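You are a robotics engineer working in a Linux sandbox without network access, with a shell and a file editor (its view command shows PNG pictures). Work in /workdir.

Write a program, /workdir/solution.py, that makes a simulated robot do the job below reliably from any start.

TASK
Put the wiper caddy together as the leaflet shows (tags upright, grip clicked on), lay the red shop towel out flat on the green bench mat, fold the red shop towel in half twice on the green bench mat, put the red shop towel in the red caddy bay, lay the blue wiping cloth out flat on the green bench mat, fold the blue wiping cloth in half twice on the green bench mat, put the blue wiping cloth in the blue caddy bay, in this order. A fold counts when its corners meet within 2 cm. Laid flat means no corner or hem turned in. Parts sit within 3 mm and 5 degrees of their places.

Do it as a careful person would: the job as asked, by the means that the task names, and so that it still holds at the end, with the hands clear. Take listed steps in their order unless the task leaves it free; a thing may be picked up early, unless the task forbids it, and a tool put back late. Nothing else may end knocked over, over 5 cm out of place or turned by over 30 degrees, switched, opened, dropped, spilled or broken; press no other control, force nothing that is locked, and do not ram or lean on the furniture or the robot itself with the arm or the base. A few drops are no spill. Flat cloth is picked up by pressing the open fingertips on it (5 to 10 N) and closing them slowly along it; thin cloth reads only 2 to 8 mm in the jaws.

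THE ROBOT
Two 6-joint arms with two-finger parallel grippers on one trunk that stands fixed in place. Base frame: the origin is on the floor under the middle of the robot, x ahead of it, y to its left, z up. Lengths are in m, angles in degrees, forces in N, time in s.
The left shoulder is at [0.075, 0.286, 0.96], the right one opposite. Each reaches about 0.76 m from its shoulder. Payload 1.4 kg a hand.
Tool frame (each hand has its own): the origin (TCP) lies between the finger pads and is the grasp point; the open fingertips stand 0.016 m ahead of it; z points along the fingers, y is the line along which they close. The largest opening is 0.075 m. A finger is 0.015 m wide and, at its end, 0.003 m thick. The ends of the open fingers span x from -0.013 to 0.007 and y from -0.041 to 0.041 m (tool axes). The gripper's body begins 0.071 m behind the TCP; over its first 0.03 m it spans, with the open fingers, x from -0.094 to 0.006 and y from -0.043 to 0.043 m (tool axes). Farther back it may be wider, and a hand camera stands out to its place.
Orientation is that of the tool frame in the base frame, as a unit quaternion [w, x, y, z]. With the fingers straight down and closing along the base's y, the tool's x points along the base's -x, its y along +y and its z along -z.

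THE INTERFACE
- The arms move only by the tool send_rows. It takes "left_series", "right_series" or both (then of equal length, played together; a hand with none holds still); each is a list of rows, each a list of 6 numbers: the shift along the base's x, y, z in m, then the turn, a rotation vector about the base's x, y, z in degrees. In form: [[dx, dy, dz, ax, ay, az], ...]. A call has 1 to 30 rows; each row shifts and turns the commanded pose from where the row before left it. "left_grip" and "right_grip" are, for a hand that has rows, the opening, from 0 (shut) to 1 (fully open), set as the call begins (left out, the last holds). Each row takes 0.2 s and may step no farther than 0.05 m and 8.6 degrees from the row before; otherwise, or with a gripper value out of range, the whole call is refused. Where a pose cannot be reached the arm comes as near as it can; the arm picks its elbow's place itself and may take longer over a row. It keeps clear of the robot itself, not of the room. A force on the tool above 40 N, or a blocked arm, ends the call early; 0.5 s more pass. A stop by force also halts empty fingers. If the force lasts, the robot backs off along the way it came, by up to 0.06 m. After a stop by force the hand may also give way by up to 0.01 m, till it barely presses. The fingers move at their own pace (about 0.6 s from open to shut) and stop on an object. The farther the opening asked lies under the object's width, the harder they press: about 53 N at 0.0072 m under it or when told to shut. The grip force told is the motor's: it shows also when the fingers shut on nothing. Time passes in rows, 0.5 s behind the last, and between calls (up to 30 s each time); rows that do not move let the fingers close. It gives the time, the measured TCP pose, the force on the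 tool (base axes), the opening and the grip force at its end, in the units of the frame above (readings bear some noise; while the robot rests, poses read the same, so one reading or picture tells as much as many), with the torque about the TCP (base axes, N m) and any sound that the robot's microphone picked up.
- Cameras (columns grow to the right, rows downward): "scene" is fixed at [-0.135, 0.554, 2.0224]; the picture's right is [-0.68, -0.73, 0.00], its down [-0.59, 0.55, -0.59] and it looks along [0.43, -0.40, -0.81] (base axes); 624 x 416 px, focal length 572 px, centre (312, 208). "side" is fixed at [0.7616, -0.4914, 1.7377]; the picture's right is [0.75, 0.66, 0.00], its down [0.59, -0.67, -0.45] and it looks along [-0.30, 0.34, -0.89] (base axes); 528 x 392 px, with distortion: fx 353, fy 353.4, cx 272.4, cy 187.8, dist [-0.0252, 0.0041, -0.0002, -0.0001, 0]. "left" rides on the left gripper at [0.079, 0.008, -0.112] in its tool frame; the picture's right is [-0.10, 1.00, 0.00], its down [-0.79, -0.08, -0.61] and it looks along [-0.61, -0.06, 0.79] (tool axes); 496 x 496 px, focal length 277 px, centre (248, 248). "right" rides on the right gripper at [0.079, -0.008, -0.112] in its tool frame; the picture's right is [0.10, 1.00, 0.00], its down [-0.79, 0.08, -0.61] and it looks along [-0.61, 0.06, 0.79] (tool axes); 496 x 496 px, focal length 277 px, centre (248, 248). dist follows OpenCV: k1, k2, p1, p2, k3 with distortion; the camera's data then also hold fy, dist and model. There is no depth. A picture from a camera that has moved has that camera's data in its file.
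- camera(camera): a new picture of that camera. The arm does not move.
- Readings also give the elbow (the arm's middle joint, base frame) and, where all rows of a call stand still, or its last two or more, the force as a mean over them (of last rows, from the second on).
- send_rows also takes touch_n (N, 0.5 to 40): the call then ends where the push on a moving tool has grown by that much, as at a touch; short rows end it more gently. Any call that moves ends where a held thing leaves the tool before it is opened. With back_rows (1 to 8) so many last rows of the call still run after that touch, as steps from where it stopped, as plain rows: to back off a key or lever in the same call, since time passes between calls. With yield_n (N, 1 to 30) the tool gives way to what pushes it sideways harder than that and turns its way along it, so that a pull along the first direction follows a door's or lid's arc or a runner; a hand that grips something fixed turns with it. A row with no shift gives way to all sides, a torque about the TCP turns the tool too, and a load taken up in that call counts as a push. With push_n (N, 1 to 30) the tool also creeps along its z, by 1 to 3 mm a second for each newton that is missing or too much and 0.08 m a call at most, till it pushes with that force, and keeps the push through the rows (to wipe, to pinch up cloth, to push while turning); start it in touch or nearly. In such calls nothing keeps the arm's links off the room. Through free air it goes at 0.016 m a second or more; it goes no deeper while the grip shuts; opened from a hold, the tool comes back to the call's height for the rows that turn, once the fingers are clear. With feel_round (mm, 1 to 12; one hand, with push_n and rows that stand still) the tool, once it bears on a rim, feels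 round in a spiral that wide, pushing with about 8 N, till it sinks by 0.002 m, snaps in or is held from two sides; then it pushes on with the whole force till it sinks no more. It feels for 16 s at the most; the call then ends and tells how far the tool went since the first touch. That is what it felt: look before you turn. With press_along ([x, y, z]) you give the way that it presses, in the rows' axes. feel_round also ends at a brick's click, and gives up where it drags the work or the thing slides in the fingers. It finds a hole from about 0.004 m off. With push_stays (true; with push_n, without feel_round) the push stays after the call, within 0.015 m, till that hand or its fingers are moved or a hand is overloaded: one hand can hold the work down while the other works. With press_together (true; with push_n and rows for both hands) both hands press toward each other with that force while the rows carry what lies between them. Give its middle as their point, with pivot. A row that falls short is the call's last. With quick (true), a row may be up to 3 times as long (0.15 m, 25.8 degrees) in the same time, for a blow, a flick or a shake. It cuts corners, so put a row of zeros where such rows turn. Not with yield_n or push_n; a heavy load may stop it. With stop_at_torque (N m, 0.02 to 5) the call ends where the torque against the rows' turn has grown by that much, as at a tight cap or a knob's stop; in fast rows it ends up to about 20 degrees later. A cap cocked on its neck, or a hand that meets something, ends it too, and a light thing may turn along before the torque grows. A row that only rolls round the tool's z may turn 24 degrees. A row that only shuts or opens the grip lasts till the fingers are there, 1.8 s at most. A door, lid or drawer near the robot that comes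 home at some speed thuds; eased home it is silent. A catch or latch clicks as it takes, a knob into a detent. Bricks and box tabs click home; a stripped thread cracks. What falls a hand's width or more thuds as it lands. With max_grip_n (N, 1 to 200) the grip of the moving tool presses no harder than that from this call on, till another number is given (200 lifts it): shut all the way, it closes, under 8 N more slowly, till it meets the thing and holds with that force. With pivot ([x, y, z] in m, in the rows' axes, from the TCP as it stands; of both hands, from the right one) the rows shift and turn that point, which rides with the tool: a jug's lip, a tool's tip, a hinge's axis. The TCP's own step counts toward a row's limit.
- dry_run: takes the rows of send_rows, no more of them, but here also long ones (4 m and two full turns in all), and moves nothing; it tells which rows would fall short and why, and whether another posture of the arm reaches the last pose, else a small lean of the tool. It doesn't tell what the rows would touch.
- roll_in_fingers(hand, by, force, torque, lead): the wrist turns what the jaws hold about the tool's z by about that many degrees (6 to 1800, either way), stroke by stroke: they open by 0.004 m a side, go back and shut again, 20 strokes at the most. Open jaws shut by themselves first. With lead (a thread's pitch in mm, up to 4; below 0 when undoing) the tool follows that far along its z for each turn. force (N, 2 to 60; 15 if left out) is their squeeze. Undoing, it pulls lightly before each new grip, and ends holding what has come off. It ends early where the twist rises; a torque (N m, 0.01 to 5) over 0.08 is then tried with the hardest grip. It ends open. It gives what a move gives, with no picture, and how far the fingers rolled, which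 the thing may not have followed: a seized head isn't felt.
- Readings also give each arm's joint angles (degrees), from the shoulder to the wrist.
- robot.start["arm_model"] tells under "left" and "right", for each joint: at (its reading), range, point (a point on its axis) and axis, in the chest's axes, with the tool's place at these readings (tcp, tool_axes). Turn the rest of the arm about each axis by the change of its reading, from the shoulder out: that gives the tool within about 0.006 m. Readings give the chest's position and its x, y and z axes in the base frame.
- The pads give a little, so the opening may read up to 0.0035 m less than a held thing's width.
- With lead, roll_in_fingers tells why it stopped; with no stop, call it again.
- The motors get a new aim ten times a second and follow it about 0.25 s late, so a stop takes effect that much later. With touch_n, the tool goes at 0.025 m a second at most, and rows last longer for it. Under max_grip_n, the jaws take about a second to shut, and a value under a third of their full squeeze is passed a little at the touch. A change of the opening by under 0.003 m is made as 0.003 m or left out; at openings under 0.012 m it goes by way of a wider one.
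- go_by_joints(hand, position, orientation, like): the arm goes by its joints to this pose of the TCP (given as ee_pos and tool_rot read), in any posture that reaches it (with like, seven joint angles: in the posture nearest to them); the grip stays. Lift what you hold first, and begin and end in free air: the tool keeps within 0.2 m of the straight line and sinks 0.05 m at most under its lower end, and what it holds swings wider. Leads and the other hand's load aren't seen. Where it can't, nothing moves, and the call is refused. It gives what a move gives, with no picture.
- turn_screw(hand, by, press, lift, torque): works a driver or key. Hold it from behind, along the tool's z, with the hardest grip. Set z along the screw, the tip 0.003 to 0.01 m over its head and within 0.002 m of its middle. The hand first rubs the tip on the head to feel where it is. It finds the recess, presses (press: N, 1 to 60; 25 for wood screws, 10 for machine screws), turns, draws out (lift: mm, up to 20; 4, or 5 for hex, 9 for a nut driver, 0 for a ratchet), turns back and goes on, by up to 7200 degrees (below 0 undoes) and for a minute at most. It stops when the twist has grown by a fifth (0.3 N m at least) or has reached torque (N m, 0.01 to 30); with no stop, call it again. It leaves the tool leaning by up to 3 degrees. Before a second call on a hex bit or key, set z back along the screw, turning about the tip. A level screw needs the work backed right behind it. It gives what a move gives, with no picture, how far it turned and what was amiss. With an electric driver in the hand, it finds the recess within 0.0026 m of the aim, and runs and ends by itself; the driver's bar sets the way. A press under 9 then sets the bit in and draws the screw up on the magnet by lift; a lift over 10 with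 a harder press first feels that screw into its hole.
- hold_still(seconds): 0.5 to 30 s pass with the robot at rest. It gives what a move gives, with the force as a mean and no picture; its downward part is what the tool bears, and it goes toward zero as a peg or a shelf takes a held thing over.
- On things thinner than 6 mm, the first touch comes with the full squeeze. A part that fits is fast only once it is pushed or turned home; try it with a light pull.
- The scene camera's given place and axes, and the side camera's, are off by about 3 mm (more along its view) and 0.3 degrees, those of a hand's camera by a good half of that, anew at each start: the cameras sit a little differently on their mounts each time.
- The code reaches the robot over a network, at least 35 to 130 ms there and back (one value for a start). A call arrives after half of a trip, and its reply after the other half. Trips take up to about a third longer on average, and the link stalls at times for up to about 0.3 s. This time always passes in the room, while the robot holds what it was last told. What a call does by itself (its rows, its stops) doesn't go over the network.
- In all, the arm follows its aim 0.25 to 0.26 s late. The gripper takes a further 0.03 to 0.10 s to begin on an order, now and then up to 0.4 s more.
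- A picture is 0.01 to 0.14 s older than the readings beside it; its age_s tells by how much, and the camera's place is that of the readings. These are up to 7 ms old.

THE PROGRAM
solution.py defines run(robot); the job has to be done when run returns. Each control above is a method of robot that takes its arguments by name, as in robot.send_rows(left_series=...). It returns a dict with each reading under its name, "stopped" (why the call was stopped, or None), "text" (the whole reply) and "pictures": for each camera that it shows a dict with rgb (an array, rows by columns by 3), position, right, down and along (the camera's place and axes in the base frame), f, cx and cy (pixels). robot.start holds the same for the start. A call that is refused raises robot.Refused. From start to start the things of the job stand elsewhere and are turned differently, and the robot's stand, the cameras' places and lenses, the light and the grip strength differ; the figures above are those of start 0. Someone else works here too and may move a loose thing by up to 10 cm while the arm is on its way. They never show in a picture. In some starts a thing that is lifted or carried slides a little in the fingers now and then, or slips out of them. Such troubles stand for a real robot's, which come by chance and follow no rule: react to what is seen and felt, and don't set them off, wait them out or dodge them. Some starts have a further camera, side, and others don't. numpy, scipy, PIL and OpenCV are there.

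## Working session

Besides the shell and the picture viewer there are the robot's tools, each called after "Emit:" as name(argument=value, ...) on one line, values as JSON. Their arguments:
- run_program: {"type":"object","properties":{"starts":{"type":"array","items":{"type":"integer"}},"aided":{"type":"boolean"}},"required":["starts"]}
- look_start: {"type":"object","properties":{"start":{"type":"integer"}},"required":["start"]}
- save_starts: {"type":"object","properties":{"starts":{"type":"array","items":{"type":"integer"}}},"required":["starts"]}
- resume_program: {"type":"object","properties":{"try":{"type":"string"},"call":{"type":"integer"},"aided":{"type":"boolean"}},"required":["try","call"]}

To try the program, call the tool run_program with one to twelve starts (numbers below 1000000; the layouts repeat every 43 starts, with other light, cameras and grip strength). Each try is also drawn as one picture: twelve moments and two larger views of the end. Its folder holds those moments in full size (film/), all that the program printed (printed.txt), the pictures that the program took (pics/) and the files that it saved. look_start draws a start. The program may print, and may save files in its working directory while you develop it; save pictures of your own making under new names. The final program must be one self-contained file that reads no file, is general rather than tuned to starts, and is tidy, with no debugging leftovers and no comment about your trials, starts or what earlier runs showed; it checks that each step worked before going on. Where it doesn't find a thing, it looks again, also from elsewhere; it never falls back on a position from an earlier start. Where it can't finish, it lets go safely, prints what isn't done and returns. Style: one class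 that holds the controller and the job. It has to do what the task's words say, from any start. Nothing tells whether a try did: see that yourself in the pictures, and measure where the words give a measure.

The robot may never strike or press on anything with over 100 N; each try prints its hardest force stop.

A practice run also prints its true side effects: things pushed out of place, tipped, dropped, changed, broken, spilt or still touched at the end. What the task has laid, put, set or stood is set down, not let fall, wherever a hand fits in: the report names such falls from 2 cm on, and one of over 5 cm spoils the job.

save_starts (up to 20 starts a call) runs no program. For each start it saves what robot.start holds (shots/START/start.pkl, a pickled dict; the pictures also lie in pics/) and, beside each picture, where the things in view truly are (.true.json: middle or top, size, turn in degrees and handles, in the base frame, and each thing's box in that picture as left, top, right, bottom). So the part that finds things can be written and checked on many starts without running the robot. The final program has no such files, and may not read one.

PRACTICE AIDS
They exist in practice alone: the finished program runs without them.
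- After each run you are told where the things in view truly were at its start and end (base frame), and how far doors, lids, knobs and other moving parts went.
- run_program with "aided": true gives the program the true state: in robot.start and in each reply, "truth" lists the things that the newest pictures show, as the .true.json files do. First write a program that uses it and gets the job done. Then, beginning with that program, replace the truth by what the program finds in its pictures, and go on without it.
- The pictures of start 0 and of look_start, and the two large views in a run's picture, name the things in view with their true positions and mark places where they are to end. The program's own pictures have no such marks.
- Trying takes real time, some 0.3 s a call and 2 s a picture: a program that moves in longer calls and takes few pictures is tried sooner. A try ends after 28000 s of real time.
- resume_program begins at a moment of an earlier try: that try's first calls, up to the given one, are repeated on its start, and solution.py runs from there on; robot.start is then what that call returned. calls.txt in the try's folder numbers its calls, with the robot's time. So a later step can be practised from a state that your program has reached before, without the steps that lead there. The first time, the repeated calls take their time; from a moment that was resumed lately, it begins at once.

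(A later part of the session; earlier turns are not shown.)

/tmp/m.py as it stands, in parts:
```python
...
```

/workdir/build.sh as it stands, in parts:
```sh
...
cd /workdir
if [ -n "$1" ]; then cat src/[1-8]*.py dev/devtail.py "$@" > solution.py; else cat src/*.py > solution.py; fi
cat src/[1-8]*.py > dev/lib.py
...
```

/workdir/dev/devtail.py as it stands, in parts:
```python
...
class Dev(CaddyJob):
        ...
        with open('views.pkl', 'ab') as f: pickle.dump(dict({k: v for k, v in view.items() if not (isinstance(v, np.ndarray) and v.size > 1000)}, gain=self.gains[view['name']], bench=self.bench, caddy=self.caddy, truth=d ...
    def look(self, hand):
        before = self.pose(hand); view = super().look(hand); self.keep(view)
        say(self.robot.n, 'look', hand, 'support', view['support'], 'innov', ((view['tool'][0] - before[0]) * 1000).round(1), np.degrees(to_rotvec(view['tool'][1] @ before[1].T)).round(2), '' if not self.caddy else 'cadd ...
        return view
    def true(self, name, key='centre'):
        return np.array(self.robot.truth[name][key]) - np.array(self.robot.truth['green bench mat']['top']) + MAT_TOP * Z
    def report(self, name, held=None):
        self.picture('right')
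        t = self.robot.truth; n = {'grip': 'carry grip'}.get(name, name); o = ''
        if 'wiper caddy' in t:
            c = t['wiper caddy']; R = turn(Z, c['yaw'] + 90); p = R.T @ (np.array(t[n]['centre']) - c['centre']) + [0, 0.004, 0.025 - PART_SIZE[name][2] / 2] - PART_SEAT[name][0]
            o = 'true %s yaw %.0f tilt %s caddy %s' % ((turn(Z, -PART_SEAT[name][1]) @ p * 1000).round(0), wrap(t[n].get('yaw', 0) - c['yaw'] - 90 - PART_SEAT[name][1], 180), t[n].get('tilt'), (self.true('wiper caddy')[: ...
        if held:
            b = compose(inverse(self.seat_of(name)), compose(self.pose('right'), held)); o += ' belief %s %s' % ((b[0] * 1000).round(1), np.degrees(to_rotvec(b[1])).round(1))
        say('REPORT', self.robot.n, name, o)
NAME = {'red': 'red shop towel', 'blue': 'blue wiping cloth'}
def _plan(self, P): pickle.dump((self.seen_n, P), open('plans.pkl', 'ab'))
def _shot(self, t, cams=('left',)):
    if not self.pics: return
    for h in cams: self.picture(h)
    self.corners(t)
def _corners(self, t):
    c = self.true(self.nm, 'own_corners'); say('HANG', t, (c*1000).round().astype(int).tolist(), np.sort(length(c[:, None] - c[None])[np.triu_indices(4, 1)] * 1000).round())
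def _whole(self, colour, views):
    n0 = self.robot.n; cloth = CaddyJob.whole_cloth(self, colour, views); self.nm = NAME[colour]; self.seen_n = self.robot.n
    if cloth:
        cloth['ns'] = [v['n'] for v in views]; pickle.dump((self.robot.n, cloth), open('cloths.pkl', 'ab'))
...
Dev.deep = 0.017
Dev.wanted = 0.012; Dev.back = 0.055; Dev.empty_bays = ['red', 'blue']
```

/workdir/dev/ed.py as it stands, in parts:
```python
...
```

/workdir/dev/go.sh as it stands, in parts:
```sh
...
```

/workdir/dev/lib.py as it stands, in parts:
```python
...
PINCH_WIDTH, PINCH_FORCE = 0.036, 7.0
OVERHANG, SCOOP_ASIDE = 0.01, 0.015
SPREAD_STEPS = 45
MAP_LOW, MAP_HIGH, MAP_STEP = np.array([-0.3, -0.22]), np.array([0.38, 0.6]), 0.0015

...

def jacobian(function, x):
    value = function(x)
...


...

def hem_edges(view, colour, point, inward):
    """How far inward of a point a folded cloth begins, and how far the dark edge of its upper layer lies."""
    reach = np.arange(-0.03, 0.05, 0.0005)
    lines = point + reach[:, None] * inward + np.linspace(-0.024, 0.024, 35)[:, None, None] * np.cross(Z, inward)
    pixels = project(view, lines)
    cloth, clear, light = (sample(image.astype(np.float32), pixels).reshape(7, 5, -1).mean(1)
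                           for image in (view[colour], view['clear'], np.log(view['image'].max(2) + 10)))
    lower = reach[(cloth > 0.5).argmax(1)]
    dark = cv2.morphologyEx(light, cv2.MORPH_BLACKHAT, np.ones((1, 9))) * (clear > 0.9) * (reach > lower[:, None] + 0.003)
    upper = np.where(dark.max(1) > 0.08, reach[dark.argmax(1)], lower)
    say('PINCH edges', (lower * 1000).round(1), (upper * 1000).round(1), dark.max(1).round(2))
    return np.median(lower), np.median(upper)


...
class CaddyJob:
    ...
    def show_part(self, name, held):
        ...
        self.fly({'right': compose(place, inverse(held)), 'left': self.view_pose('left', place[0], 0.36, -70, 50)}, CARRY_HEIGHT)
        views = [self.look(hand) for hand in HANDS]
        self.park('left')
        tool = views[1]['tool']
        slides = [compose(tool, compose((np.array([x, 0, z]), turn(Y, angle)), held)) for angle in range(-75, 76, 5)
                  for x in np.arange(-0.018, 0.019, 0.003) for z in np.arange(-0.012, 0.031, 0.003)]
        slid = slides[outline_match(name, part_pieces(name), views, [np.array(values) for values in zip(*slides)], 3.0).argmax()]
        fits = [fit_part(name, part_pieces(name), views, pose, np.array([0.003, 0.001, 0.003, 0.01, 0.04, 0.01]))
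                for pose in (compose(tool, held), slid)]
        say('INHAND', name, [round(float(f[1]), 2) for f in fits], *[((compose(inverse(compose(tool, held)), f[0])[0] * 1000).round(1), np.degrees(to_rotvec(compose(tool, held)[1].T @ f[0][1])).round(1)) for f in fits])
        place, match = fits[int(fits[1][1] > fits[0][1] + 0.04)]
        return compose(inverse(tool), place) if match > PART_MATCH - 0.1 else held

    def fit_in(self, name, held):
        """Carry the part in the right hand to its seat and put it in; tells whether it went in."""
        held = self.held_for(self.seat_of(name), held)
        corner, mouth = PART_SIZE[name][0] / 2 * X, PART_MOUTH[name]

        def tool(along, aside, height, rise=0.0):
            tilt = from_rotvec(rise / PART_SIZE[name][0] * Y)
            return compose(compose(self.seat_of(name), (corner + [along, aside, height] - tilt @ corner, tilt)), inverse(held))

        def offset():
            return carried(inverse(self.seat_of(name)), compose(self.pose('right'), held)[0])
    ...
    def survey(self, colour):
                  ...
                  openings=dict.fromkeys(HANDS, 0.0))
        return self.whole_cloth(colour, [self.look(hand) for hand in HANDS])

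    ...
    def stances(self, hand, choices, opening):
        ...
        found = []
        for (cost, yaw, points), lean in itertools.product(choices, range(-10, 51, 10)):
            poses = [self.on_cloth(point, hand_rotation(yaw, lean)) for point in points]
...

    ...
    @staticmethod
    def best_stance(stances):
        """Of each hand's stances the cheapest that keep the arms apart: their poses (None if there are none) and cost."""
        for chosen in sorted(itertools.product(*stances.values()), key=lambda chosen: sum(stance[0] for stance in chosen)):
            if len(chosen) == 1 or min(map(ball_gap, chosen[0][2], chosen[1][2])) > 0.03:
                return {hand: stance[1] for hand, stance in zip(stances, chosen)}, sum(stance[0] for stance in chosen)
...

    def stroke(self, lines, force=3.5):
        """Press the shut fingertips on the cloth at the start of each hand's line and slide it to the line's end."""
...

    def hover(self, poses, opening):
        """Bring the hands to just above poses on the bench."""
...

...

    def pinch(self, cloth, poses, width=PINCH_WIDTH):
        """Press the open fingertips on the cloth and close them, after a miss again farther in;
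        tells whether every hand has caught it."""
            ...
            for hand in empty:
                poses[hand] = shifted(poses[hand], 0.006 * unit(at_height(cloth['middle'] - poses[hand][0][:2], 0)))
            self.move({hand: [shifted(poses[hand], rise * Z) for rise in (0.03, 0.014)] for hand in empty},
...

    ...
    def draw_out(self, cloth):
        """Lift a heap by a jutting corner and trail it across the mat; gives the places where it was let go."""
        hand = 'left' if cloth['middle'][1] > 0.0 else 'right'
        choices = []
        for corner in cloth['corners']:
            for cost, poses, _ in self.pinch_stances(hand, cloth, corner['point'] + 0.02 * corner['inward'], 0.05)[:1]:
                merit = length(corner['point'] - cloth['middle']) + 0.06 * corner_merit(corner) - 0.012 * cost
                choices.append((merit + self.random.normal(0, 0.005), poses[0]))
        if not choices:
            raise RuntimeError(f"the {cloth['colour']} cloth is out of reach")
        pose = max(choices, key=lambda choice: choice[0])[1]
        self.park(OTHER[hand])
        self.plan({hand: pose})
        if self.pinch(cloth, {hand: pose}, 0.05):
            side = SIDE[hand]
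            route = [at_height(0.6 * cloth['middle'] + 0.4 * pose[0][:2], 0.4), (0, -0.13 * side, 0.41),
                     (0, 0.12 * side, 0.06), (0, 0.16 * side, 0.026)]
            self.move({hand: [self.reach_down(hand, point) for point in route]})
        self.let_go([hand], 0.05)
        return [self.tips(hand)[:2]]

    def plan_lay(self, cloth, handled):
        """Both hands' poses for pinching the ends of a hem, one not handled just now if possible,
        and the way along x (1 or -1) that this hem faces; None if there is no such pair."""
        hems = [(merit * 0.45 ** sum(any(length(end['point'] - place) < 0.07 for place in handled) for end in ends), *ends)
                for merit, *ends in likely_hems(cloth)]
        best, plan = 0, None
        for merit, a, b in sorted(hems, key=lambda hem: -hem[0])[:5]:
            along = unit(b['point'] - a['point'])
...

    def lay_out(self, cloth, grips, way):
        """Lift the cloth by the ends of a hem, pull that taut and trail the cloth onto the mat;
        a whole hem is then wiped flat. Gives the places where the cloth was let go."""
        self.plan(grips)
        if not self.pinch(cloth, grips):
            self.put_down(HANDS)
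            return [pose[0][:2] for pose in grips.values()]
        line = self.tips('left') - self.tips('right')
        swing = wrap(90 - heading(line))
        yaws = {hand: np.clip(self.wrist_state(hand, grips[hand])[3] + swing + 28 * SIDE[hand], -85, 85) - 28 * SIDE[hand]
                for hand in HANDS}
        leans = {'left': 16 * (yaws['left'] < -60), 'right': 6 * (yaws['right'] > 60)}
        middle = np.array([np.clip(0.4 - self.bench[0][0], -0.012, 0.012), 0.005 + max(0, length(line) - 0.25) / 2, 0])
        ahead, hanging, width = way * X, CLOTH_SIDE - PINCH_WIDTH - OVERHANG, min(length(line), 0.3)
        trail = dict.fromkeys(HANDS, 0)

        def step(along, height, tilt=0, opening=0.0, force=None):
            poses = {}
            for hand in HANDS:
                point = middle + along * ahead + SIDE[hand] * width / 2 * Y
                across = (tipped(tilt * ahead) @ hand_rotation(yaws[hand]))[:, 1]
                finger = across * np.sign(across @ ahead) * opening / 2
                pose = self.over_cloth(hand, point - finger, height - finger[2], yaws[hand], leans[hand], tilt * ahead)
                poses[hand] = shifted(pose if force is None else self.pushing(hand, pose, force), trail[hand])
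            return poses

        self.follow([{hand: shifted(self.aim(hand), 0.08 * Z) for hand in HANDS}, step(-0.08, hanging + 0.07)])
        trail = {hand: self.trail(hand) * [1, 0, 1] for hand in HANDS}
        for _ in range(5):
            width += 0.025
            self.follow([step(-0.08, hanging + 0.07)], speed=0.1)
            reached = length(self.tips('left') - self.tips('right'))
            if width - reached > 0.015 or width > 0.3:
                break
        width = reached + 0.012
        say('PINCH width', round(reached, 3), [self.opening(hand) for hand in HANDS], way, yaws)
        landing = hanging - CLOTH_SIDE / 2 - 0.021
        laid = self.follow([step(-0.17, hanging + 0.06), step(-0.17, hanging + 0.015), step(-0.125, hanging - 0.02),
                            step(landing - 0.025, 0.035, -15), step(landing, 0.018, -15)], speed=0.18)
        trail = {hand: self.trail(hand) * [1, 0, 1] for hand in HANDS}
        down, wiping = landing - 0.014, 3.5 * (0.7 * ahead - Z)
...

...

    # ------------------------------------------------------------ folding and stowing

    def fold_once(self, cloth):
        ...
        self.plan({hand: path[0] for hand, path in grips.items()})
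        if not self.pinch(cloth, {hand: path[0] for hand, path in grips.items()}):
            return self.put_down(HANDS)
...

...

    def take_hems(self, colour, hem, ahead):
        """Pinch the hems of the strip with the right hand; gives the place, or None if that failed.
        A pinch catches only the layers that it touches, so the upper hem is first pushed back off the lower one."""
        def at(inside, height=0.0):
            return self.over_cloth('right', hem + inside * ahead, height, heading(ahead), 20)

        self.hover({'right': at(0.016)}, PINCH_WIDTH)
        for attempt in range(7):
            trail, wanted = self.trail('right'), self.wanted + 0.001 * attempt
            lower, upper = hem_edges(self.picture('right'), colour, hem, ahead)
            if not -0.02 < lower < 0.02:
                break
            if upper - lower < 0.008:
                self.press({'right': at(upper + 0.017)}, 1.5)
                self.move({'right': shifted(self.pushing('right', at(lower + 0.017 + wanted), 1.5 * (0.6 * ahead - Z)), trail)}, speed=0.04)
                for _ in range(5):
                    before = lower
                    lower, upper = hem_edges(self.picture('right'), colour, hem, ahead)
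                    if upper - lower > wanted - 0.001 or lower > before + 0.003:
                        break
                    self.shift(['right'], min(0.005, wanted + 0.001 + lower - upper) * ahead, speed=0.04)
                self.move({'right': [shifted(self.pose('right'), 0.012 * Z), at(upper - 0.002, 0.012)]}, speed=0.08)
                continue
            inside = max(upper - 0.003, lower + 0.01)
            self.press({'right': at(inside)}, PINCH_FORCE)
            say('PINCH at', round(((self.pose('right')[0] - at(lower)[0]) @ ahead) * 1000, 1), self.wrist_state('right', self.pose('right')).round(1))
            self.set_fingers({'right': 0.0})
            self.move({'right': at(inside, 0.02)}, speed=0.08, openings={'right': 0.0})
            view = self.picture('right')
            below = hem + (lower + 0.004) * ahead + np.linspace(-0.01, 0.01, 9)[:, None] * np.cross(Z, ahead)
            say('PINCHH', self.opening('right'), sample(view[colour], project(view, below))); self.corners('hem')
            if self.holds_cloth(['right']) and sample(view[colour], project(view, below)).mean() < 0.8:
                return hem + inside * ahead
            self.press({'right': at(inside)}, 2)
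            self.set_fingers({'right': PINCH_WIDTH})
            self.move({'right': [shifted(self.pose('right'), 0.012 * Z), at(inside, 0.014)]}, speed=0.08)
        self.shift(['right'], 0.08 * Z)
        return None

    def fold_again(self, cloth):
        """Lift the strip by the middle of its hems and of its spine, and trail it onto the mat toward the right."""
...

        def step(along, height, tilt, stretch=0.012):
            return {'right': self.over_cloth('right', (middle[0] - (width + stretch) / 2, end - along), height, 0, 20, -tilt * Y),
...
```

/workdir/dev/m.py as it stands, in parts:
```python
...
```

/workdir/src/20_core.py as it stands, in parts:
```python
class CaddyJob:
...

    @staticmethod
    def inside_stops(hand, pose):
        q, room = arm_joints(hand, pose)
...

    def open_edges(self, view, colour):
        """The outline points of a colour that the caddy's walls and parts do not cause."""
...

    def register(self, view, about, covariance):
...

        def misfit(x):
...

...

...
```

View /workdir/v/a.png

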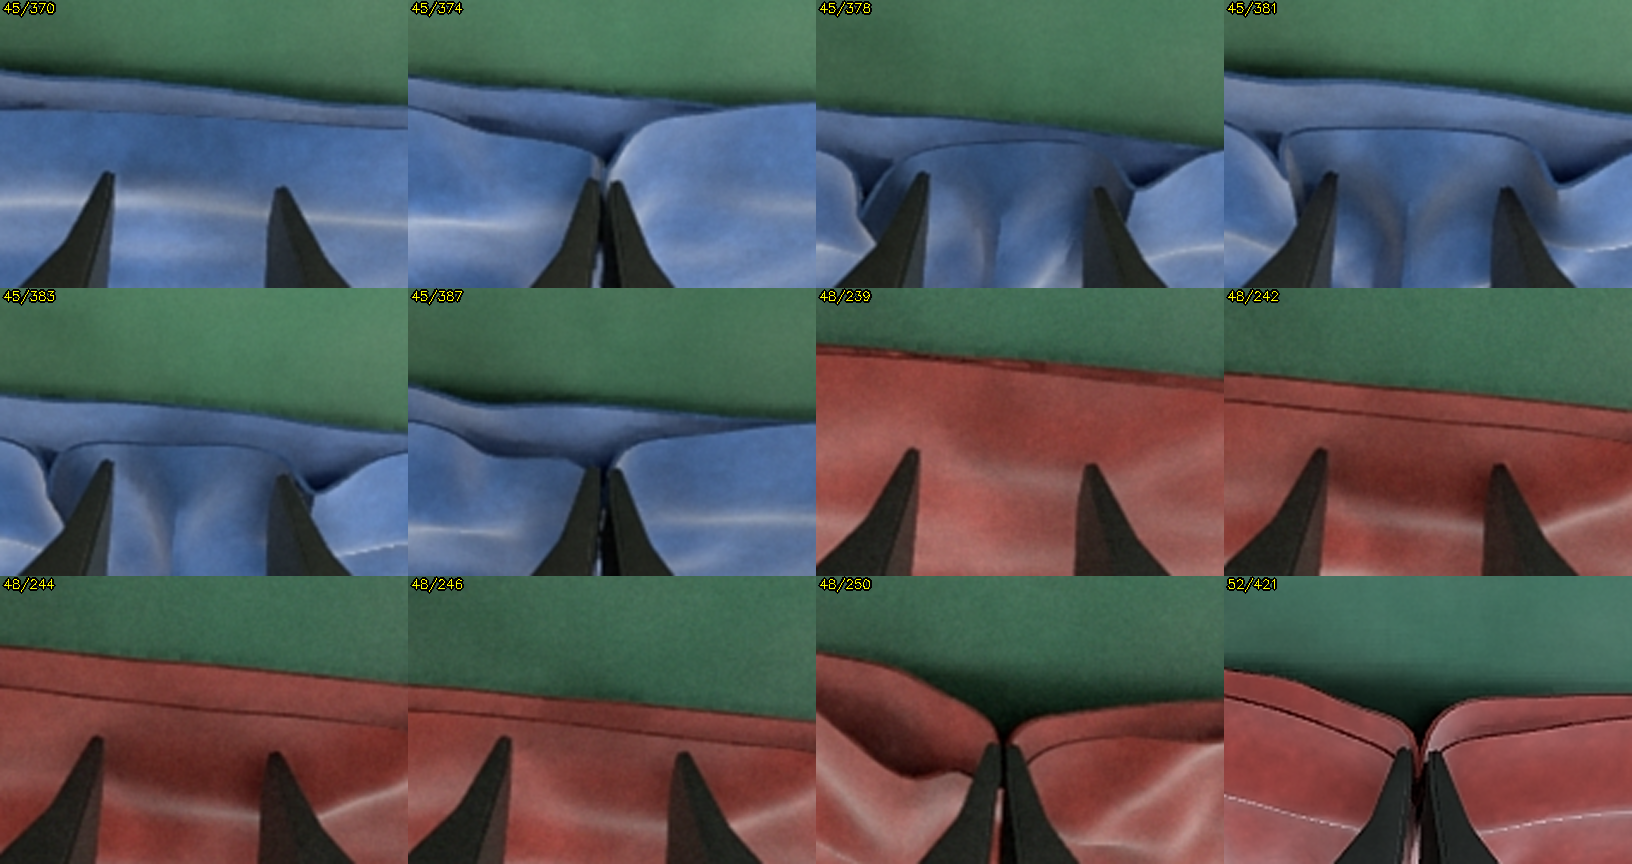

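```bash
cd /workdir; cp -r src bak/src_045; cat > /tmp/e.py <<'E'
from ed import *
# ---- look
between(CORE,"    def look(self, hand):","    def open_edges",'''    def look(self, hand):
        """A picture from a hand, placed by the mat and the caddy in it; the arm's error is learnt from that.
        If it shows the mat far from where that is expected, the arm is given time to settle."""
        if length(self.read_pose(hand)[0] - self.command[hand][0]) > 0.016:
            self.command[hand] = self.read_pose(hand)
        terms = np.kron(np.eye(2), self.bench[1].T) @ error_terms(hand, self.read_pose(hand), self.play[hand])
        for patience in (2, 3, 4, 0):
            view = self.picture(hand)
            fits = []
            for doubt in (self.doubt[hand], self.doubt[hand] + np.diag(ERROR_SPREAD ** 2)):
                if not fits or fits[0]['strays'] > 0.2 * fits[0]['support']:
                    covariance = terms @ doubt @ terms.T + np.diag(POSE_NOISE ** 2)
                    fits.append({'doubt': doubt, 'covariance': covariance, **self.register(view, view['tool'][0], covariance)})
            fit = fits[-1] if fits[-1]['support'] > 1.15 * fits[0]['support'] + 25 else fits[0]
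            if fit is fits[0] or not patience:
                break
            say('ASTRAY', [(f['support'], f['strays']) for f in fits], np.degrees(fit['twist'][3:]).round(1))
            self.note(self.robot.hold_still(seconds=patience))
        spread = fit['doubt'] @ terms.T
        gain = np.linalg.solve(np.eye(6) + fit['information'] @ fit['covariance'], fit['information'])
        self.error[hand] = self.error[hand] + spread @ np.linalg.solve(fit['covariance'], fit['twist'])
        self.doubt[hand] = fit['doubt'] - spread @ ((gain + gain.T) / 2) @ spread.T
        self.caddy = fit['caddy']
        return {**view, 'tool': nudged(view['tool'], fit['twist']), 'camera': fit['camera'], 'caddy moved': fit['caddy moved'], 'support': fit['support']}

''')
between(CORE,"    def register(self","    @staticmethod\n    def match_rectangles",'''    def register(self, view, about, covariance):
        """Fit the camera's place, and the caddy's, to the edges of the mat and the bays' coloured floors.
        The fit also tells how many of the mat's edge points support it, and how many stray."""
        edges = {colour: self.open_edges(view, colour) for colour in ['green'] + self.empty_bays}

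        def places(x):
            return nudged(view['camera'], x[:6], about), self.caddy and nudged(self.caddy, np.array([x[6], x[7], 0, 0, 0, x[8]]))

        def misfit(x):
            camera, caddy = places(x)
            off = [rectangle_misfit(view, edges['green'], camera, (MAT_TOP * Z, np.eye(3)), MAT_HALF)]
            return np.concatenate(off + [rectangle_misfit(view, edges[colour], camera, bay_floor(caddy, colour), PATCH_HALF) + 0.2
                                         for colour in self.empty_bays if caddy])

        joint = np.diag(np.r_[np.zeros(6), 0.002, 0.002, 0.01] ** 2)
        joint[:6, :6] = covariance
        widest = max(4.0, 1.5 * view['focus'][0] * np.sqrt(np.diag(covariance)[3:].max()))
        scales = np.r_[np.geomspace(widest, 0.7, int(4 * np.log(widest / 0.7))), 0.7]
        x, information, off = robust_fit(misfit, joint, scales)
        if (abs(off) < 1).sum() < 40:
            x, information = 0 * x, 0 * information
        on_mat, on_floors = np.split(abs(off) < 1.5, [len(edges['green'])])
        loose = information[6:, 6:] + np.linalg.inv(joint[6:, 6:])
        return {'twist': x[:6], 'camera': places(x)[0], 'caddy': places(x)[1], 'support': on_mat.sum(), 'strays': (~on_mat).sum(),
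                'information': information[:6, :6] - information[:6, 6:] @ np.linalg.solve(loose, information[6:, :6]),
                'caddy moved': (~on_floors).sum() > on_floors.sum() + 25}

''')
sub(CORE,'''            caddy = self.caddy
            self.register(view, view['camera'][0], np.diag([0.012] * 3 + [0.008] * 3) ** 2)
            self.fixed[name], self.caddy = view['camera'], caddy
''','''            fit = self.register(view, view['camera'][0], np.diag([0.012] * 3 + [0.008] * 3) ** 2)
            self.fixed[name] = view['camera'] = fit['camera']
''')
sub(HEAD,"def jacobian(",'''def bay_floor(caddy, colour):
    """The pose of the middle of a bay's coloured floor."""
    return compose(caddy, (np.array([BAY_X[colour], 0, PATCH_TOP]), np.eye(3)))


def jacobian(''')
sub(HEAD,"np.array([-0.3, -0.22])","np.array([-0.3, -0.46])")
sub(HEAD,"SPREAD_STEPS = 45","SPREAD_STEPS, FOLD_ROUNDS = 50, 6")
between(HEAD,"def hem_edges(",None,'''def hem_edges(view, colour, point, inward):
    """How far inward of a point a folded cloth begins, and how far the dark edge of its upper layer lies."""
    reach = np.arange(-0.03, 0.04, 0.0005)
    lines = point + reach[:, None] * inward + np.linspace(-0.031, 0.031, 45)[:, None, None] * np.cross(Z, inward)
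    pixels = project(view, lines)
    cloth, clear, light = (sample(image.astype(np.float32), pixels).reshape(9, 5, -1).mean(1)
                           for image in (view[colour], view['clear'], np.log(view['image'].max(2) + 10)))
    lower = reach[(cloth > 0.5).argmax(1)]
    dark = cv2.morphologyEx(light, cv2.MORPH_BLACKHAT, np.ones((1, 9))) * (clear > 0.9) * (reach > lower[:, None] + 0.003)
    upper = np.sort(reach[dark.argmax(1)][dark.max(1) > 0.07])
    say('PINCH edges', (lower * 1000).round(1), (upper * 1000).round(1), dark.max(1).round(2))
    return np.median(lower), upper[1] if len(upper) > 3 else np.median(lower)
''')
# ---- cloth perception
between(CLOTH,"        return self.whole_cloth(colour, [self.look(hand) for hand in HANDS])","    @staticmethod\n    def on_cloth",'''        views = [self.look(hand) for hand in HANDS]
        if views[1]['caddy moved']:
            self.find_caddy()
        return self.whole_cloth(colour, views)

    def whole_cloth(self, colour, views):
        """The cloth's shape, with further looks at whatever part of it the views miss; None if it is nowhere
        to be seen but on its bay's floor, which has its colour."""
        places = [(-0.08, 0.33), (0.17, 0.33), (0.0, 0.0), self.caddy[0][:2], (0.05, 0.45), (0.2, 0.1)]
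        alike = [box_corners(bay_floor(self.caddy, colour), np.r_[2 * PATCH_HALF, 0]),
                 box_corners(self.seat_of(colour + ' tag'), PART_SIZE[colour + ' tag'])]
        for place in places + [None]:
            cloth = cloth_shape(colour, [{**view, colour: view[colour] > covered(view, alike)} for view in views])
            if place is None or cloth and len(cloth['unseen']) < 4:
                return cloth
            if cloth:
                place = 0.7 * cloth['unseen'][len(cloth['unseen']) // 2] + 0.3 * cloth['middle']
            hand = 'left' if place[1] > -0.02 else 'right'
            self.move({hand: self.view_pose(hand, at_height(place, 0), 0.4), OTHER[hand]: self.park_pose(OTHER[hand])})
            views.append(self.look(hand))

''')
between(CLOTH,"    def stroke(self","    def hover(self",'''    def stroke(self, paths, opening, force):
        """Press the fingertips on the cloth at the first of each hand's poses, and slide it through the others."""
        say('STROKE', opening, {h: self.wrist_state(h, p[0]).round().tolist() for h, p in paths.items()})
        self.plan({hand: path[0] for hand, path in paths.items()})
        ways = {hand: unit(path[-1][0] - path[0][0]) for hand, path in paths.items()}
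        if not self.hover({hand: shifted(path[0], -0.015 * ways[hand]) for hand, path in paths.items()}, opening):
            return False
        trail = {hand: self.trail(hand) for hand in paths}
        self.press({hand: path[0] for hand, path in paths.items()}, force)
        say('STROKE on', [((self.pose(h)[0] - paths[h][0][0]) * 1000).round() for h in paths])
        self.move({hand: [shifted(self.pushing(hand, pose, force * (0.9 * ways[hand] - Z)), trail[hand]) for pose in path[1:]]
                   for hand, path in paths.items()}, speed=0.06)
        lack = {hand: np.clip((path[-1][0] - self.pose(hand)[0]) @ ways[hand], 0, 0.015) for hand, path in paths.items()}
        if max(lack.values()) > 0.003:
            self.move({hand: shifted(self.aim(hand), lack[hand] * ways[hand]) for hand in paths}, speed=0.05)
        say('STROKE off', [((self.pose(h)[0] - paths[h][-1][0]) * 1000).round() for h in paths])
        self.lift_off(paths)
        return True

    def lift_off(self, hands):
        self.move({hand: [shifted(self.pose(hand), rise * Z) for rise in (0.012, 0.06)] for hand in hands}, speed=0.12)

''')
sub(CLOTH,"itertools.product(choices, range(-10, 51, 10))","itertools.product(choices, range(-20, 51, 10))")
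# ---- spreading
between(FOLD,"        hand = 'left' if cloth['middle'][1] > 0.0","    def plan_lay",'''        hand = 'left' if cloth['middle'][1] > 0.0 else 'right'
        choices = []
        for corner in cloth['corners']:
            for cost, poses, _ in self.pinch_stances(hand, cloth, corner['point'] + 0.02 * corner['inward'], 0.05)[:1]:
                merit = length(corner['point'] - cloth['middle']) + 0.06 * corner_merit(corner) - 0.012 * cost
                choices.append((merit + self.random.normal(0, 0.005), poses))
        choices = choices or self.pinch_stances(hand, cloth, cloth['middle'], 0.05)[:1]
        if not choices:
            raise RuntimeError(f"the {cloth['colour']} cloth is out of reach")
        return self.trail_over_mat(hand, max(choices, key=lambda choice: choice[0])[1][0], cloth['middle'])

    def trail_over_mat(self, hand, pose, middle):
        """Pinch a cloth with one hand and trail it across the mat; gives the places where it was let go."""
        self.park(OTHER[hand])
        self.plan({hand: pose})
        if self.pinch({hand: pose}, middle, 0.05):
            side = SIDE[hand]
            route = [at_height(0.6 * middle + 0.4 * pose[0][:2], 0.4), (0, -0.13 * side, 0.41),
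                     (0, 0.12 * side, 0.06), (0, 0.01 + 0.15 * side, 0.026)]
            self.move({hand: [self.reach_down(hand, point) for point in route]})
        self.let_go([hand], 0.05)
        return [self.tips(hand)[:2]]

''')
sub(CLOTH,"def pinch(self, cloth, poses, width=PINCH_WIDTH):","def pinch(self, poses, middle, width=PINCH_WIDTH):")
sub(CLOTH,"after a miss again farther in;","after a miss again nearer its middle;")
sub(CLOTH,"at_height(cloth['middle'] - poses[hand][0][:2], 0)","at_height(middle - poses[hand][0][:2], 0)")
sub(FOLD,"self.pinch(cloth, {hand: path[0] for hand, path in grips.items()})","self.pinch({hand: path[0] for hand, path in grips.items()}, cloth['middle'])")
between(FOLD,"    def lay_out(self","    # ------------------------------------------------------------ folding",'''    def lay_out(self, cloth, grips, way):
        """Lift the cloth by the ends of a hem, pull that taut and trail the cloth onto the mat. The hands then
        draw back, so that the hem comes to lie outward. Gives the places where the cloth was let go."""
        self.plan(grips)
        if not self.pinch(grips, cloth['middle']):
            self.put_down(HANDS)
            return [pose[0][:2] for pose in grips.values()]
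        line = self.tips('left') - self.tips('right')
        swing = wrap(90 - heading(line))
        yaws = {hand: np.clip(self.wrist_state(hand, grips[hand])[3] + swing + 28 * SIDE[hand], -85, 85) - 28 * SIDE[hand]
                for hand in HANDS}
        leans = {'left': 16 * (yaws['left'] < -60), 'right': 6 * (yaws['right'] > 60)}
        landing = np.array([np.clip(self.bench[0][0] + way * 0.16, 0.245, 0.58) - self.bench[0][0],
                            0.005 + max(0, length(line) - 0.25) / 2, 0])
        ahead, hanging, width = way * X, CLOTH_SIDE - PINCH_WIDTH - OVERHANG, min(length(line), 0.3)
        trail = dict.fromkeys(HANDS, 0)

        def step(back, height, tilt=0):
            return {hand: shifted(self.over_cloth(hand, landing - back * ahead + SIDE[hand] * width / 2 * Y, height,
                                                  yaws[hand], leans[hand], tilt * ahead), trail[hand]) for hand in HANDS}

        self.follow([{hand: shifted(self.aim(hand), 0.08 * Z) for hand in HANDS}, step(0.22, hanging + 0.07)])
        trail = {hand: self.trail(hand) * [1, 0, 1] for hand in HANDS}
        for _ in range(5):
            width += 0.025
            self.follow([step(0.22, hanging + 0.07)], speed=0.1)
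            reached = length(self.tips('left') - self.tips('right'))
            if width - reached > 0.015 or width > 0.3:
                break
        width = reached + 0.012
        say('PINCH width', round(reached, 3), [self.opening(hand) for hand in HANDS], way, yaws)
        laid = self.follow([step(0.24, hanging + 0.015), step(0.195, hanging - 0.02), step(0.025, 0.035, -15), step(0, 0.018, -15),
                            step(0.014, 0.008, -12), step(self.sweep / 2 + 0.007, 0.005, -6), step(self.sweep, 0.004)], speed=0.16)
        if not laid:
            self.put_down(HANDS)
        elif reached > 0.215 and max(map(self.opening, HANDS)) < 0.0032:
            trail, width = dict.fromkeys(HANDS, 0), reached
            self.press(step(self.sweep, 0), 3)
            self.set_fingers(dict.fromkeys(HANDS, PINCH_WIDTH + 0.004))
            self.lift_off(HANDS)
        else:
            say('NOWIPE')
            self.let_go(HANDS)
        return [np.array([0.11 * way, 0.12 * side]) for side in (1, -1)]

    def stretch(self, cloth, way, drag=0.0):
        """Slide the hem that faces this way along x outward, keeping it taut, until the cloth is drawn tight
        and then dragged so much farther; tells whether the hands could do that."""
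        first, second, third, fourth = np.roll(hem_faults(cloth)[0], 2 - int(way), 0)
        along = unit(second - first + third - fourth)
        outward = np.array([along[1], -along[0]])
        goal = (third + fourth) / 2 + (CLOTH_SIDE + drag) * outward
        goal = goal + (np.clip(goal @ outward, CLOTH_SIDE / 2 - 0.012, MAT_HALF - 0.006) - goal @ outward - 0.006) * outward
        for opening in self.spans:
            stances = {}
            for hand, tip, end in zip(HANDS[::-int(way)], (first, second), (-along, along)):
                inner = cloth['outline'][length(cloth['outline'] - tip + 0.085 * end).argmin()]
                start = tip + (0.007 + opening / 2) * unit(inner - tip) - 0.006 * outward
                finish = goal + (CLOTH_SIDE / 2 - 0.002 - opening / 2) * end
                points = [start, finish - 0.85 * ((finish - start) @ outward) * outward, finish]
                square = wrap(heading(inner - tip) + 90, 180)
                stances[hand] = self.stances(hand, [(abs(off) / 120, square + off, points)
                                                    for off in ([0] if opening else range(-105, 106, 15))], opening)
            paths = self.best_stance(stances)[0]
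            if paths:
                return self.stroke(paths, opening, 5.0 if opening else 3.5)
        return False

    def spread(self, cloth):
        """Lay a cloth out flat on the mat; gives it as it then lies."""
        colour, handled, mends = cloth['colour'], [], []
        for _ in range(SPREAD_STEPS):
            if lies_flat(cloth):
                return cloth
            tips, blunt, short, dent = hem_faults(cloth)
            self.spans = [(FULL_OPENING, 0.0), (0.0,)][int(self.random.random() < 0.4)]
            if abs(cloth['middle']).max() > MAT_HALF:
                handled, mends = self.draw_out(cloth), []
            elif not (mends and cloth['area'] > 0.042 and blunt.max() < 0.018 and abs(short[1::2]).max() < 0.03
                      and (say('ACT S', int(mends[0][0]), 2 * len(self.spans)) or self.stretch(cloth, *mends.pop(0)))):
                grips, way = self.plan_lay(cloth, handled)
                self.sweep = (0.03, 0.045)[self.random.integers(2)]
                say('ACT lay', int(way), self.sweep)
                handled = self.lay_out(cloth, grips, way) if grips else self.draw_out(cloth)
                mends = [(-way, 0.012), (way, 0.0)] if grips else []
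            cloth = self.survey(colour) or self.fetch_back(colour)
        raise RuntimeError(f'the {colour} cloth does not come to lie flat')

''')
sub(FOLD,"        best, plan = 0, None\n","        best, plan = 0, (None, 0)\n")
sub(FOLD,"faces; None if there is no such pair.","faces; the poses are None if there is no such pair.")
between(FOLD,"    def take_hems(self","    def fold_again",'''    def take_hems(self, colour, hem, ahead):
        """Pinch the hems of the strip with the right hand; gives the place, or None if that failed. A pinch catches
        only the layer that the fingertips stand on, so they first push the upper hem back off the lower one."""
        def at(inside, height=0.0):
            return self.over_cloth('right', hem + inside * ahead, height, heading(ahead), 20)

        self.hover({'right': at(HEM_HOLD)}, PINCH_WIDTH)
        lower = hem_edges(self.picture('right'), colour, hem, ahead)[0]
        for _ in range(7):
            if abs(lower) > 0.02:
                break
            trail = self.trail('right')
            self.press({'right': at(lower + HEM_HOLD)}, 2.5)
            off = self.pose('right')[0] - at(0)[0]
            inside = off @ ahead
            lower, upper = hem_edges(self.picture('right'), colour, hem + np.clip(off[2], -0.003, 0.002) * Z, ahead)
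            say('PINCH probe', *(np.round(np.array([inside - lower, upper - lower, lower, off[2], off[1]]) * 1000, 1)))
            if upper < inside + 0.0005 and upper < lower + self.wanted - 0.002 and inside > lower + 0.003:
                goal = inside + lower + self.wanted - upper
                self.move({'right': shifted(self.pushing('right', at(goal), 2 * (0.6 * ahead - Z)), trail)}, speed=0.04)
                lack = (at(goal)[0] - self.pose('right')[0]) @ ahead
                if lack > 0.0015:
                    self.shift(['right'], lack * ahead, speed=0.04)
                say('PINCH push', round(lack * 1000, 1), round((at(goal)[0] - self.pose('right')[0]) @ ahead * 1000, 1))
            elif lower + 0.004 < inside < upper:
                self.move({'right': shifted(self.pushing('right', at(inside), -PINCH_FORCE * Z), trail)}, speed=0.05)
                self.set_fingers({'right': 0.0})
                self.move({'right': at(inside, 0.025)}, speed=0.08, openings={'right': 0.0})
                view = self.picture('right')
                below = hem + (lower + 0.004) * ahead + np.linspace(-0.01, 0.01, 9)[:, None] * np.cross(Z, ahead)
                say('PINCHH', self.opening('right'), sample(view[colour], project(view, below))); self.corners('hem')
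                if self.holds_cloth(['right']) and sample(view[colour], project(view, below)).mean() < 0.3:
                    return hem + inside * ahead
                if self.holds_cloth(['right']):
                    break
            self.move({'right': [shifted(self.pose('right'), 0.01 * Z), at(lower + HEM_HOLD - 0.006, 0.012)]},
                      speed=0.08, openings={'right': PINCH_WIDTH})
        self.put_down(['right'])
        return None

''')
sub(HEAD,"OVERHANG, SCOOP_ASIDE = 0.01, 0.015","OVERHANG, HEM_HOLD, SCOOP_ASIDE = 0.01, 0.007, 0.015")
sub(FOLD,"        def step(along, height, tilt, stretch=0.012):","        def step(along, height, tilt, stretch=self.taut):")
open('/workdir/'+FOLD,'a').write('''
    def lies_in_bay(self, colour):
        """Whether the cloth is seen to lie folded within its bay."""
        floor = bay_floor(self.caddy, colour)
        self.move({'right': self.view_pose('right', floor[0], 0.36, heading(floor[1][:, 0]), 0)}, openings={'right': 0.0})
        view = self.look('right')
        tag = covered(view, [box_corners(self.seat_of(colour + ' tag'), PART_SIZE[colour + ' tag'])])
        cloth = cloth_shape(colour, [{**view, colour: view[colour] > tag}])
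        if cloth is None:
            return False
        outline = carried(inverse(floor), np.c_[cloth['outline'], np.zeros(len(cloth['outline']))])[:, :2]
        say('BAY', outline.min(0), outline.max(0), cloth['area']); self.corners('bay')
        return np.all(abs(outline) < [0.097, 0.105]) and np.ptp(outline[:, 0]) < 0.175 and 0.0175 < cloth['area'] < 0.028

    def fetch_back(self, colour):
        """Take a cloth out of its bay and onto the mat; gives it as it then lies."""
        for attempt in range(3):
            middle = bay_floor(self.caddy, colour)[0][:2] + 0.015 * attempt * Y[:2]
            for _, poses, _ in self.stances('right', [(0, yaw, [middle]) for yaw in range(-180, 180, 15)], 0.05)[:1]:
                self.trail_over_mat('right', poses[0], middle)
            cloth = self.survey(colour)
            if cloth:
                return cloth
        raise RuntimeError(f'the {colour} cloth is not to be found')

    def put_away(self, colour):
        """Lay a cloth flat, fold it twice and put it in its bay; where a step comes out wrong, begin again."""
        cloth = self.whole_cloth(colour, [])
        for attempt in range(FOLD_ROUNDS):
            self.pics = False
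            cloth, slack = self.spread(cloth or self.fetch_back(colour)), self.slack + 0.001 * attempt
            self.pics = True
            for folds, fold in enumerate((self.fold_once, self.fold_again), 1):
                say('ACT fold%d' % folds)
                done = fold(cloth)
                cloth = self.survey(colour)
                if not (done and cloth and lies_folded(cloth, folds, slack)):
                    break
            else:
                say('ACT stow')
                self.empty_bays = [bay for bay in self.empty_bays if bay != colour]
                if self.stow(cloth) and self.lies_in_bay(colour):
                    return
                cloth = self.survey(colour)
        raise RuntimeError(f'the {colour} cloth does not come to lie folded in its bay')
''')
sub('dev/devtail.py',"Dev.wanted = 0.012;","Dev.wanted = 0.012; Dev.taut = 0.003; Dev.slack = 0.004; Dev.sweep = 0.045; Dev.spans = (0.075, 0.0);")
E
cd dev; PYTHONPATH=. python3 /tmp/e.py; cd ..
cat > exp/r.py <<'E'
class Late(Exception): pass
def run(robot):
    j=Dev(robot); j.calibrate(); j.mark('cal'); mock='mock' in os.getcwd()
    s=int(os.getcwd().split('start')[-1]); j.random=np.random.default_rng(s)
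    j.taut=(0.0,0.006)[s//2%2]; j.slack=0.015; say('VAR',j.taut)
    survey=j.survey
    def timed(c):
        r=survey(c)
        if j.reading['time']>620 and not j.pics and not lies_flat(r): raise Late
        return r
    Dev.survey=lambda self,c: timed(c)
    try:
        for col in ('red','blue')[::1-2*(s%2)]:
            j.nm=NAME[col]; say('ACT',col); j.put_away(col)
    except (Late,RuntimeError) as e:
        say('END',repr(e))
        if mock:
            cloth=survey(col); j.stretch(cloth,1); j.stretch(cloth,-1); j.fold_once(cloth); j.fold_again(cloth); j.stow(cloth); j.lies_in_bay(col); Dev.survey=lambda self,c: survey(c); j.fetch_back(col)
E
grep -n "PINCH edges" dev/f2.py | cut -c1-60; time bash dev/go.sh; grep -E "ACT|STROKE|PINCH|BAY|END" /tmp/mock/x_start1/dev.txt | cut -c1-200 | head -60
```

```text
9:        elif l.startswith('PINCH edges'): a=[np.median([fl
ok sim 727 real 77
ACT blue
ACT lay -1 0.03
PINCH width 0.317 [0.0015, 0.0015] -1.0 {'left': np.float64(-90.42366811015063), 'right': np.float64(89.57633188966935)}
ACT S 1 4
STROKE 0.075 {'right': [0.0, -30.0, 0.0, 0.0], 'left': [1.0, -20.0, 0.0, 4.0]}
STROKE on [array([-21.,  -8., -25.]), array([-16.,   6., -22.])]
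STROKE off [array([  9., -17., -11.]), array([ 14.,  18., -12.])]
ACT S -1 4
STROKE 0.0 {'left': [-0.0, 10.0, 0.0, 0.0], 'right': [0.0, -0.0, 0.0, 2.0]}
STROKE on [array([ 3.,  1., -6.]), array([-1., -2., -5.])]
STROKE off [array([-19.,  15.,  -4.]), array([-22., -19.,  -6.])]
ACT lay 1 0.045
PINCH width 0.309 [0.0015, 0.0015] 1.0 {'left': np.float64(-90.01639748504019), 'right': np.float64(89.9836025147798)}
ACT S -1 4
STROKE 0.0 {'left': [-0.0, 10.0, 0.0, 0.0], 'right': [-1.0, 10.0, 0.0, 3.0]}
STROKE on [array([ 3.,  1., -6.]), array([ 3., -1., -6.])]
STROKE off [array([-21.,  12.,  -4.]), array([-20., -13.,  -4.])]
ACT S 1 4
STROKE 0.075 {'right': [1.0, -40.0, 0.0, 1.0], 'left': [1.0, -20.0, 0.0, 4.0]}
STROKE on [array([-24., -10., -29.]), array([-16.,   6., -22.])]
STROKE off [array([ -3., -28., -18.]), array([  6.,  27., -16.])]
ACT lay -1 0.03
PINCH width 0.304 [0.0015, 0.0015] -1.0 {'left': np.float64(-90.01470510463207), 'right': np.float64(89.98529489518796)}
ACT S 1 2
STROKE 0.0 {'right': [-10.0, -17.0, 0.0, -31.0], 'left': [0.0, -20.0, 0.0, 1.0]}
STROKE on [array([-10.,  -3., -14.]), array([-11.,   4., -15.])]
STROKE off [array([ 11., -11.,  -8.]), array([10., 12., -8.])]
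ACT S -1 4
STROKE 0.0 {'left': [0.0, -0.0, 0.0, -17.0], 'right': [0.0, -0.0, 0.0, -15.0]}
STROKE on [array([-1.,  1., -5.]), array([-1., -3., -5.])]
STROKE off [array([-23.,  18.,  -6.]), array([-24., -19.,  -7.])]
ACT lay 1 0.045
PINCH width 0.305 [0.0015, 0.0015] 1.0 {'left': np.float64(-89.99999999990972), 'right': np.float64(89.99999999991027)}
ACT S -1 4
STROKE 0.0 {'left': [0.0, 10.0, -0.0, -1.0], 'right': [-0.0, 10.0, 0.0, 1.0]}
STROKE on [array([ 3.,  1., -6.]), array([ 3., -1., -6.])]
STROKE off [array([-20.,  13.,  -4.]), array([-20., -13.,  -4.])]
ACT S 1 2
STROKE 0.0 {'right': [-0.0, -20.0, 0.0, -1.0], 'left': [0.0, -0.0, 0.0, 91.0]}
STROKE on [array([-11.,  -4., -15.]), array([ -8.,   5., -14.])]
STROKE off [array([  5., -17., -10.]), array([ 10.,  18., -12.])]
ACT lay -1 0.03
PINCH width 0.306 [0.0015, 0.0015] -1.0 {'left': np.float64(-89.99999999990987), 'right': np.float64(89.9999999999101)}
ACT S 1 2
STROKE 0.0 {'right': [-10.0, -17.0, 0.0, -31.0], 'left': [0.0, -20.0, 0.0, 1.0]}
STROKE on [array([-10.,  -3., -14.]), array([-11.,   4., -15.])]
STROKE off [array([ 11., -11.,  -8.]), array([10., 12., -8.])]
ACT S -1 4
STROKE 0.0 {'left': [0.0, -0.0, 0.0, -16.0], 'right': [0.0, -0.0, 0.0, -14.0]}
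STROKE on [array([-1.,  1., -5.]), array([-1., -3., -5.])]
STROKE off [array([-23.,  19.,  -6.]), array([-24., -19.,  -7.])]
ACT lay 1 0.045
PINCH width 0.305 [0.0015, 0.0015] 1.0 {'left': np.float64(-89.99999999990972), 'right': np.float64(89.99999999991027)}
ACT S -1 4
STROKE 0.0 {'left': [0.0, 10.0, -0.0, -2.0], 'right': [-0.0, 10.0, 0.0, 0.0]}
STROKE on [array([ 3.,  1., -6.]), array([ 3., -1., -6.])]
STROKE off [array([-20.,  13.,  -4.]), array([-20., -13.,  -4.])]
ACT S 1 4
STROKE 0.075 {'right': [-1.0, -40.0, 0.0, -2.0], 'left': [0.0, -20.0, 0.0, 1.0]}
STROKE on [array([-24., -10., -29.]), array([-16.,   7., -22.])]
real	1m18.326s
user	1m15.212s
sys	0m2.519s
```

```bash
cd /workdir/dev; cat > t36.py <<'E'
from dv import *
for run in ('045_start48','045_start51','044_start25'):
  V=views(run,False); v=V[max(V)]; j=Off(v); j.parts={k:j.seat_of(k) for k in PART_SIZE}; j.leaflet=(np.array([0.25,0,0.0]), turn(Y,30)); print(j.bench[0])
  for x in (-0.14,-0.11):
    for yaw in (0,):
      for lean in (-30,-20,-10,0,10):
        P={h:j.on_cloth((x,0.095*SIDE[h]),hand_rotation(yaw,lean)) for h in HANDS}
        print(x,yaw,lean,[round(j.room(h,P[h])) for h in HANDS],[round(j.trunk_gap(h,P[h]),3) for h in HANDS],round(j.arm_gap(P),3),[round(j.gap_to_things(h,P[h],0.075),3) for h in HANDS])
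E
python3 t36.py | sed 's/np.float64//g'
```

```text
[ 0.429  -0.0037  0.74  ]
-0.14 0 -30 [21, 22] [(0.111), (0.111)] 0.039 [(0.06), (0.04)]
-0.14 0 -20 [34, 34] [(0.084), (0.084)] 0.032 [(0.074), (0.044)]
-0.14 0 -10 [46, 46] [(0.058), (0.058)] 0.025 [(0.086), (0.048)]
-0.14 0 0 [57, 58] [(0.034), (0.034)] 0.019 [(0.094), (0.049)]
-0.14 0 10 [50, 49] [(0.012), (0.012)] 0.013 [(0.102), (0.049)]
-0.11 0 -30 [15, 15] [(0.141), (0.141)] 0.043 [(0.06), (0.038)]
-0.11 0 -20 [28, 29] [(0.114), (0.114)] 0.036 [(0.074), (0.038)]
-0.11 0 -10 [41, 42] [(0.088), (0.088)] 0.03 [(0.086), (0.039)]
-0.11 0 0 [54, 54] [(0.064), (0.064)] 0.024 [(0.094), (0.043)]
-0.11 0 10 [56, 55] [(0.042), (0.042)] 0.019 [(0.102), (0.046)]
[ 0.3778 -0.0439  0.74  ]
-0.14 0 -30 [28, 33] [(0.06), (0.06)] 0.033 [(0.06), (0.041)]
-0.14 0 -20 [39, 44] [(0.033), (0.033)] 0.025 [(0.074), (0.045)]
-0.14 0 -10 [49, 50] [(0.007), (0.007)] 0.017 [(0.086), (0.049)]
-0.14 0 0 [57, 41] [(-0.017), (-0.017)] 0.01 [(0.094), (0.05)]
-0.14 0 10 [49, 33] [(-0.039), (-0.039)] 0.004 [(0.102), (0.05)]
-0.11 0 -30 [22, 28] [(0.09), (0.09)] 0.037 [(0.06), (0.039)]
-0.11 0 -20 [34, 40] [(0.063), (0.063)] 0.03 [(0.074), (0.039)]
-0.11 0 -10 [45, 51] [(0.037), (0.037)] 0.023 [(0.086), (0.04)]
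-0.11 0 0 [56, 47] [(0.013), (0.013)] 0.016 [(0.094), (0.044)]
-0.11 0 10 [54, 38] [(-0.009), (-0.009)] 0.011 [(0.102), (0.047)]
[ 0.3741 -0.1508  0.74  ]
-0.14 0 -30 [16, 36] [(0.056), (0.057)] 0.042 [(0.06), (0.041)]
-0.14 0 -20 [28, 47] [(0.029), (0.03)] 0.037 [(0.074), (0.045)]
-0.14 0 -10 [38, 39] [(0.003), (0.004)] 0.033 [(0.086), (0.048)]
-0.14 0 0 [46, 29] [(-0.021), (-0.02)] 0.03 [(0.094), (0.049)]
-0.14 0 10 [53, 19] [(-0.043), (-0.043)] 0.026 [(0.102), (0.049)]
-0.11 0 -30 [8, 32] [(0.086), (0.087)] 0.045 [(0.06), (0.038)]
-0.11 0 -20 [22, 43] [(0.059), (0.06)] 0.04 [(0.074), (0.038)]
-0.11 0 -10 [34, 47] [(0.033), (0.034)] 0.036 [(0.086), (0.04)]
-0.11 0 0 [44, 36] [(0.009), (0.01)] 0.033 [(0.094), (0.043)]
-0.11 0 10 [52, 26] [(-0.013), (-0.013)] 0.03 [(0.102), (0.047)]
```

```bash
cd /workdir; cat > /tmp/e.py <<'E'
from ed import *
sub(CLOTH,"def best_stance(stances):","def best_stance(stances, gap=0.03):")
sub(CLOTH,"chosen[1][2])) > 0.03:","chosen[1][2])) > gap:")
sub(FOLD,"paths = self.best_stance(stances)[0]","paths = self.best_stance(stances, 0.017)[0]")
sub(FOLD,"[(FULL_OPENING, 0.0), (0.0,)]","[(0.064, 0.0), (0.0,)]")
sub(CLOTH,"range(-20, 51, 10)","range(-30, 51, 10)")
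sub('dev/f2.py',"        elif l.startswith('PINCH edges'): a=[np.median([float(x) for x in g.split()]) for g in re.findall(r'\\[(.*?)\\]',l)]; o.append('%g:%g'%(a[0],a[1]))","        elif l.startswith('PINCH probe'): o.append('%s:%s'%(w[2],w[3]))\n        elif l.startswith('TOP') and float(w[3])<0.045: o.append(l[l.index('[['):l.index(' t=')].replace(' ',''))")
E
cd dev; PYTHONPATH=. python3 /tmp/e.py; cd ..; bash dev/go.sh; grep -E "ACT|STROKE 0|PINCH|BAY|END" /tmp/mock/x_start1/dev.txt | cut -c1-150 | tail -22
```

```text
ok sim 732 real 83
PINCH edges [2.  2.  2.  2.  0.5 0.5 0.5 0.5 0.5] [] [0. 0. 0. 0. 0. 0. 0. 0. 0.]
PINCH probe 3.2 0.0 0.5 -5.4 -3.4
PINCH push -5.8 -5.8
PINCH edges [2.  2.  2.  2.  0.5 0.5 0.5 0.5 0.5] [] [0. 0. 0. 0. 0. 0. 0. 0. 0.]
PINCH probe 5.2 0.0 0.5 -5.4 -3.4
PINCH push -5.8 -5.8
PINCH edges [2.  2.  2.  2.  0.5 0.5 0.5 0.5 0.5] [] [0. 0. 0. 0. 0. 0. 0. 0. 0.]
PINCH probe 5.2 0.0 0.5 -5.4 -3.4
PINCH push -5.8 -5.8
PINCH edges [2.  2.  2.  2.  0.5 0.5 0.5 0.5 0.5] [] [0. 0. 0. 0. 0. 0. 0. 0. 0.]
PINCH probe 5.2 0.0 0.5 -5.4 -3.4
PINCH push -5.8 -5.8
PINCH edges [2.  2.  2.  2.  0.5 0.5 0.5 0.5 0.5] [] [0. 0. 0. 0. 0. 0. 0. 0. 0.]
PINCH probe 5.2 0.0 0.5 -5.4 -3.4
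PINCH push -5.8 -5.8
PINCH edges [2.  2.  2.  2.  0.5 0.5 0.5 0.5 0.5] [] [0. 0. 0. 0. 0. 0. 0. 0. 0.]
PINCH probe 5.2 0.0 0.5 -5.4 -3.4
PINCH push -5.8 -5.8
PINCH edges [2.  2.  2.  2.  0.5 0.5 0.5 0.5 0.5] [] [0. 0. 0. 0. 0. 0. 0. 0. 0.]
PINCH probe 5.2 0.0 0.5 -5.4 -3.4
PINCH push -5.8 -5.8
BAY [-0.0547 -0.065 ] [0.0635 0.063 ] 0.015345000000000001
```

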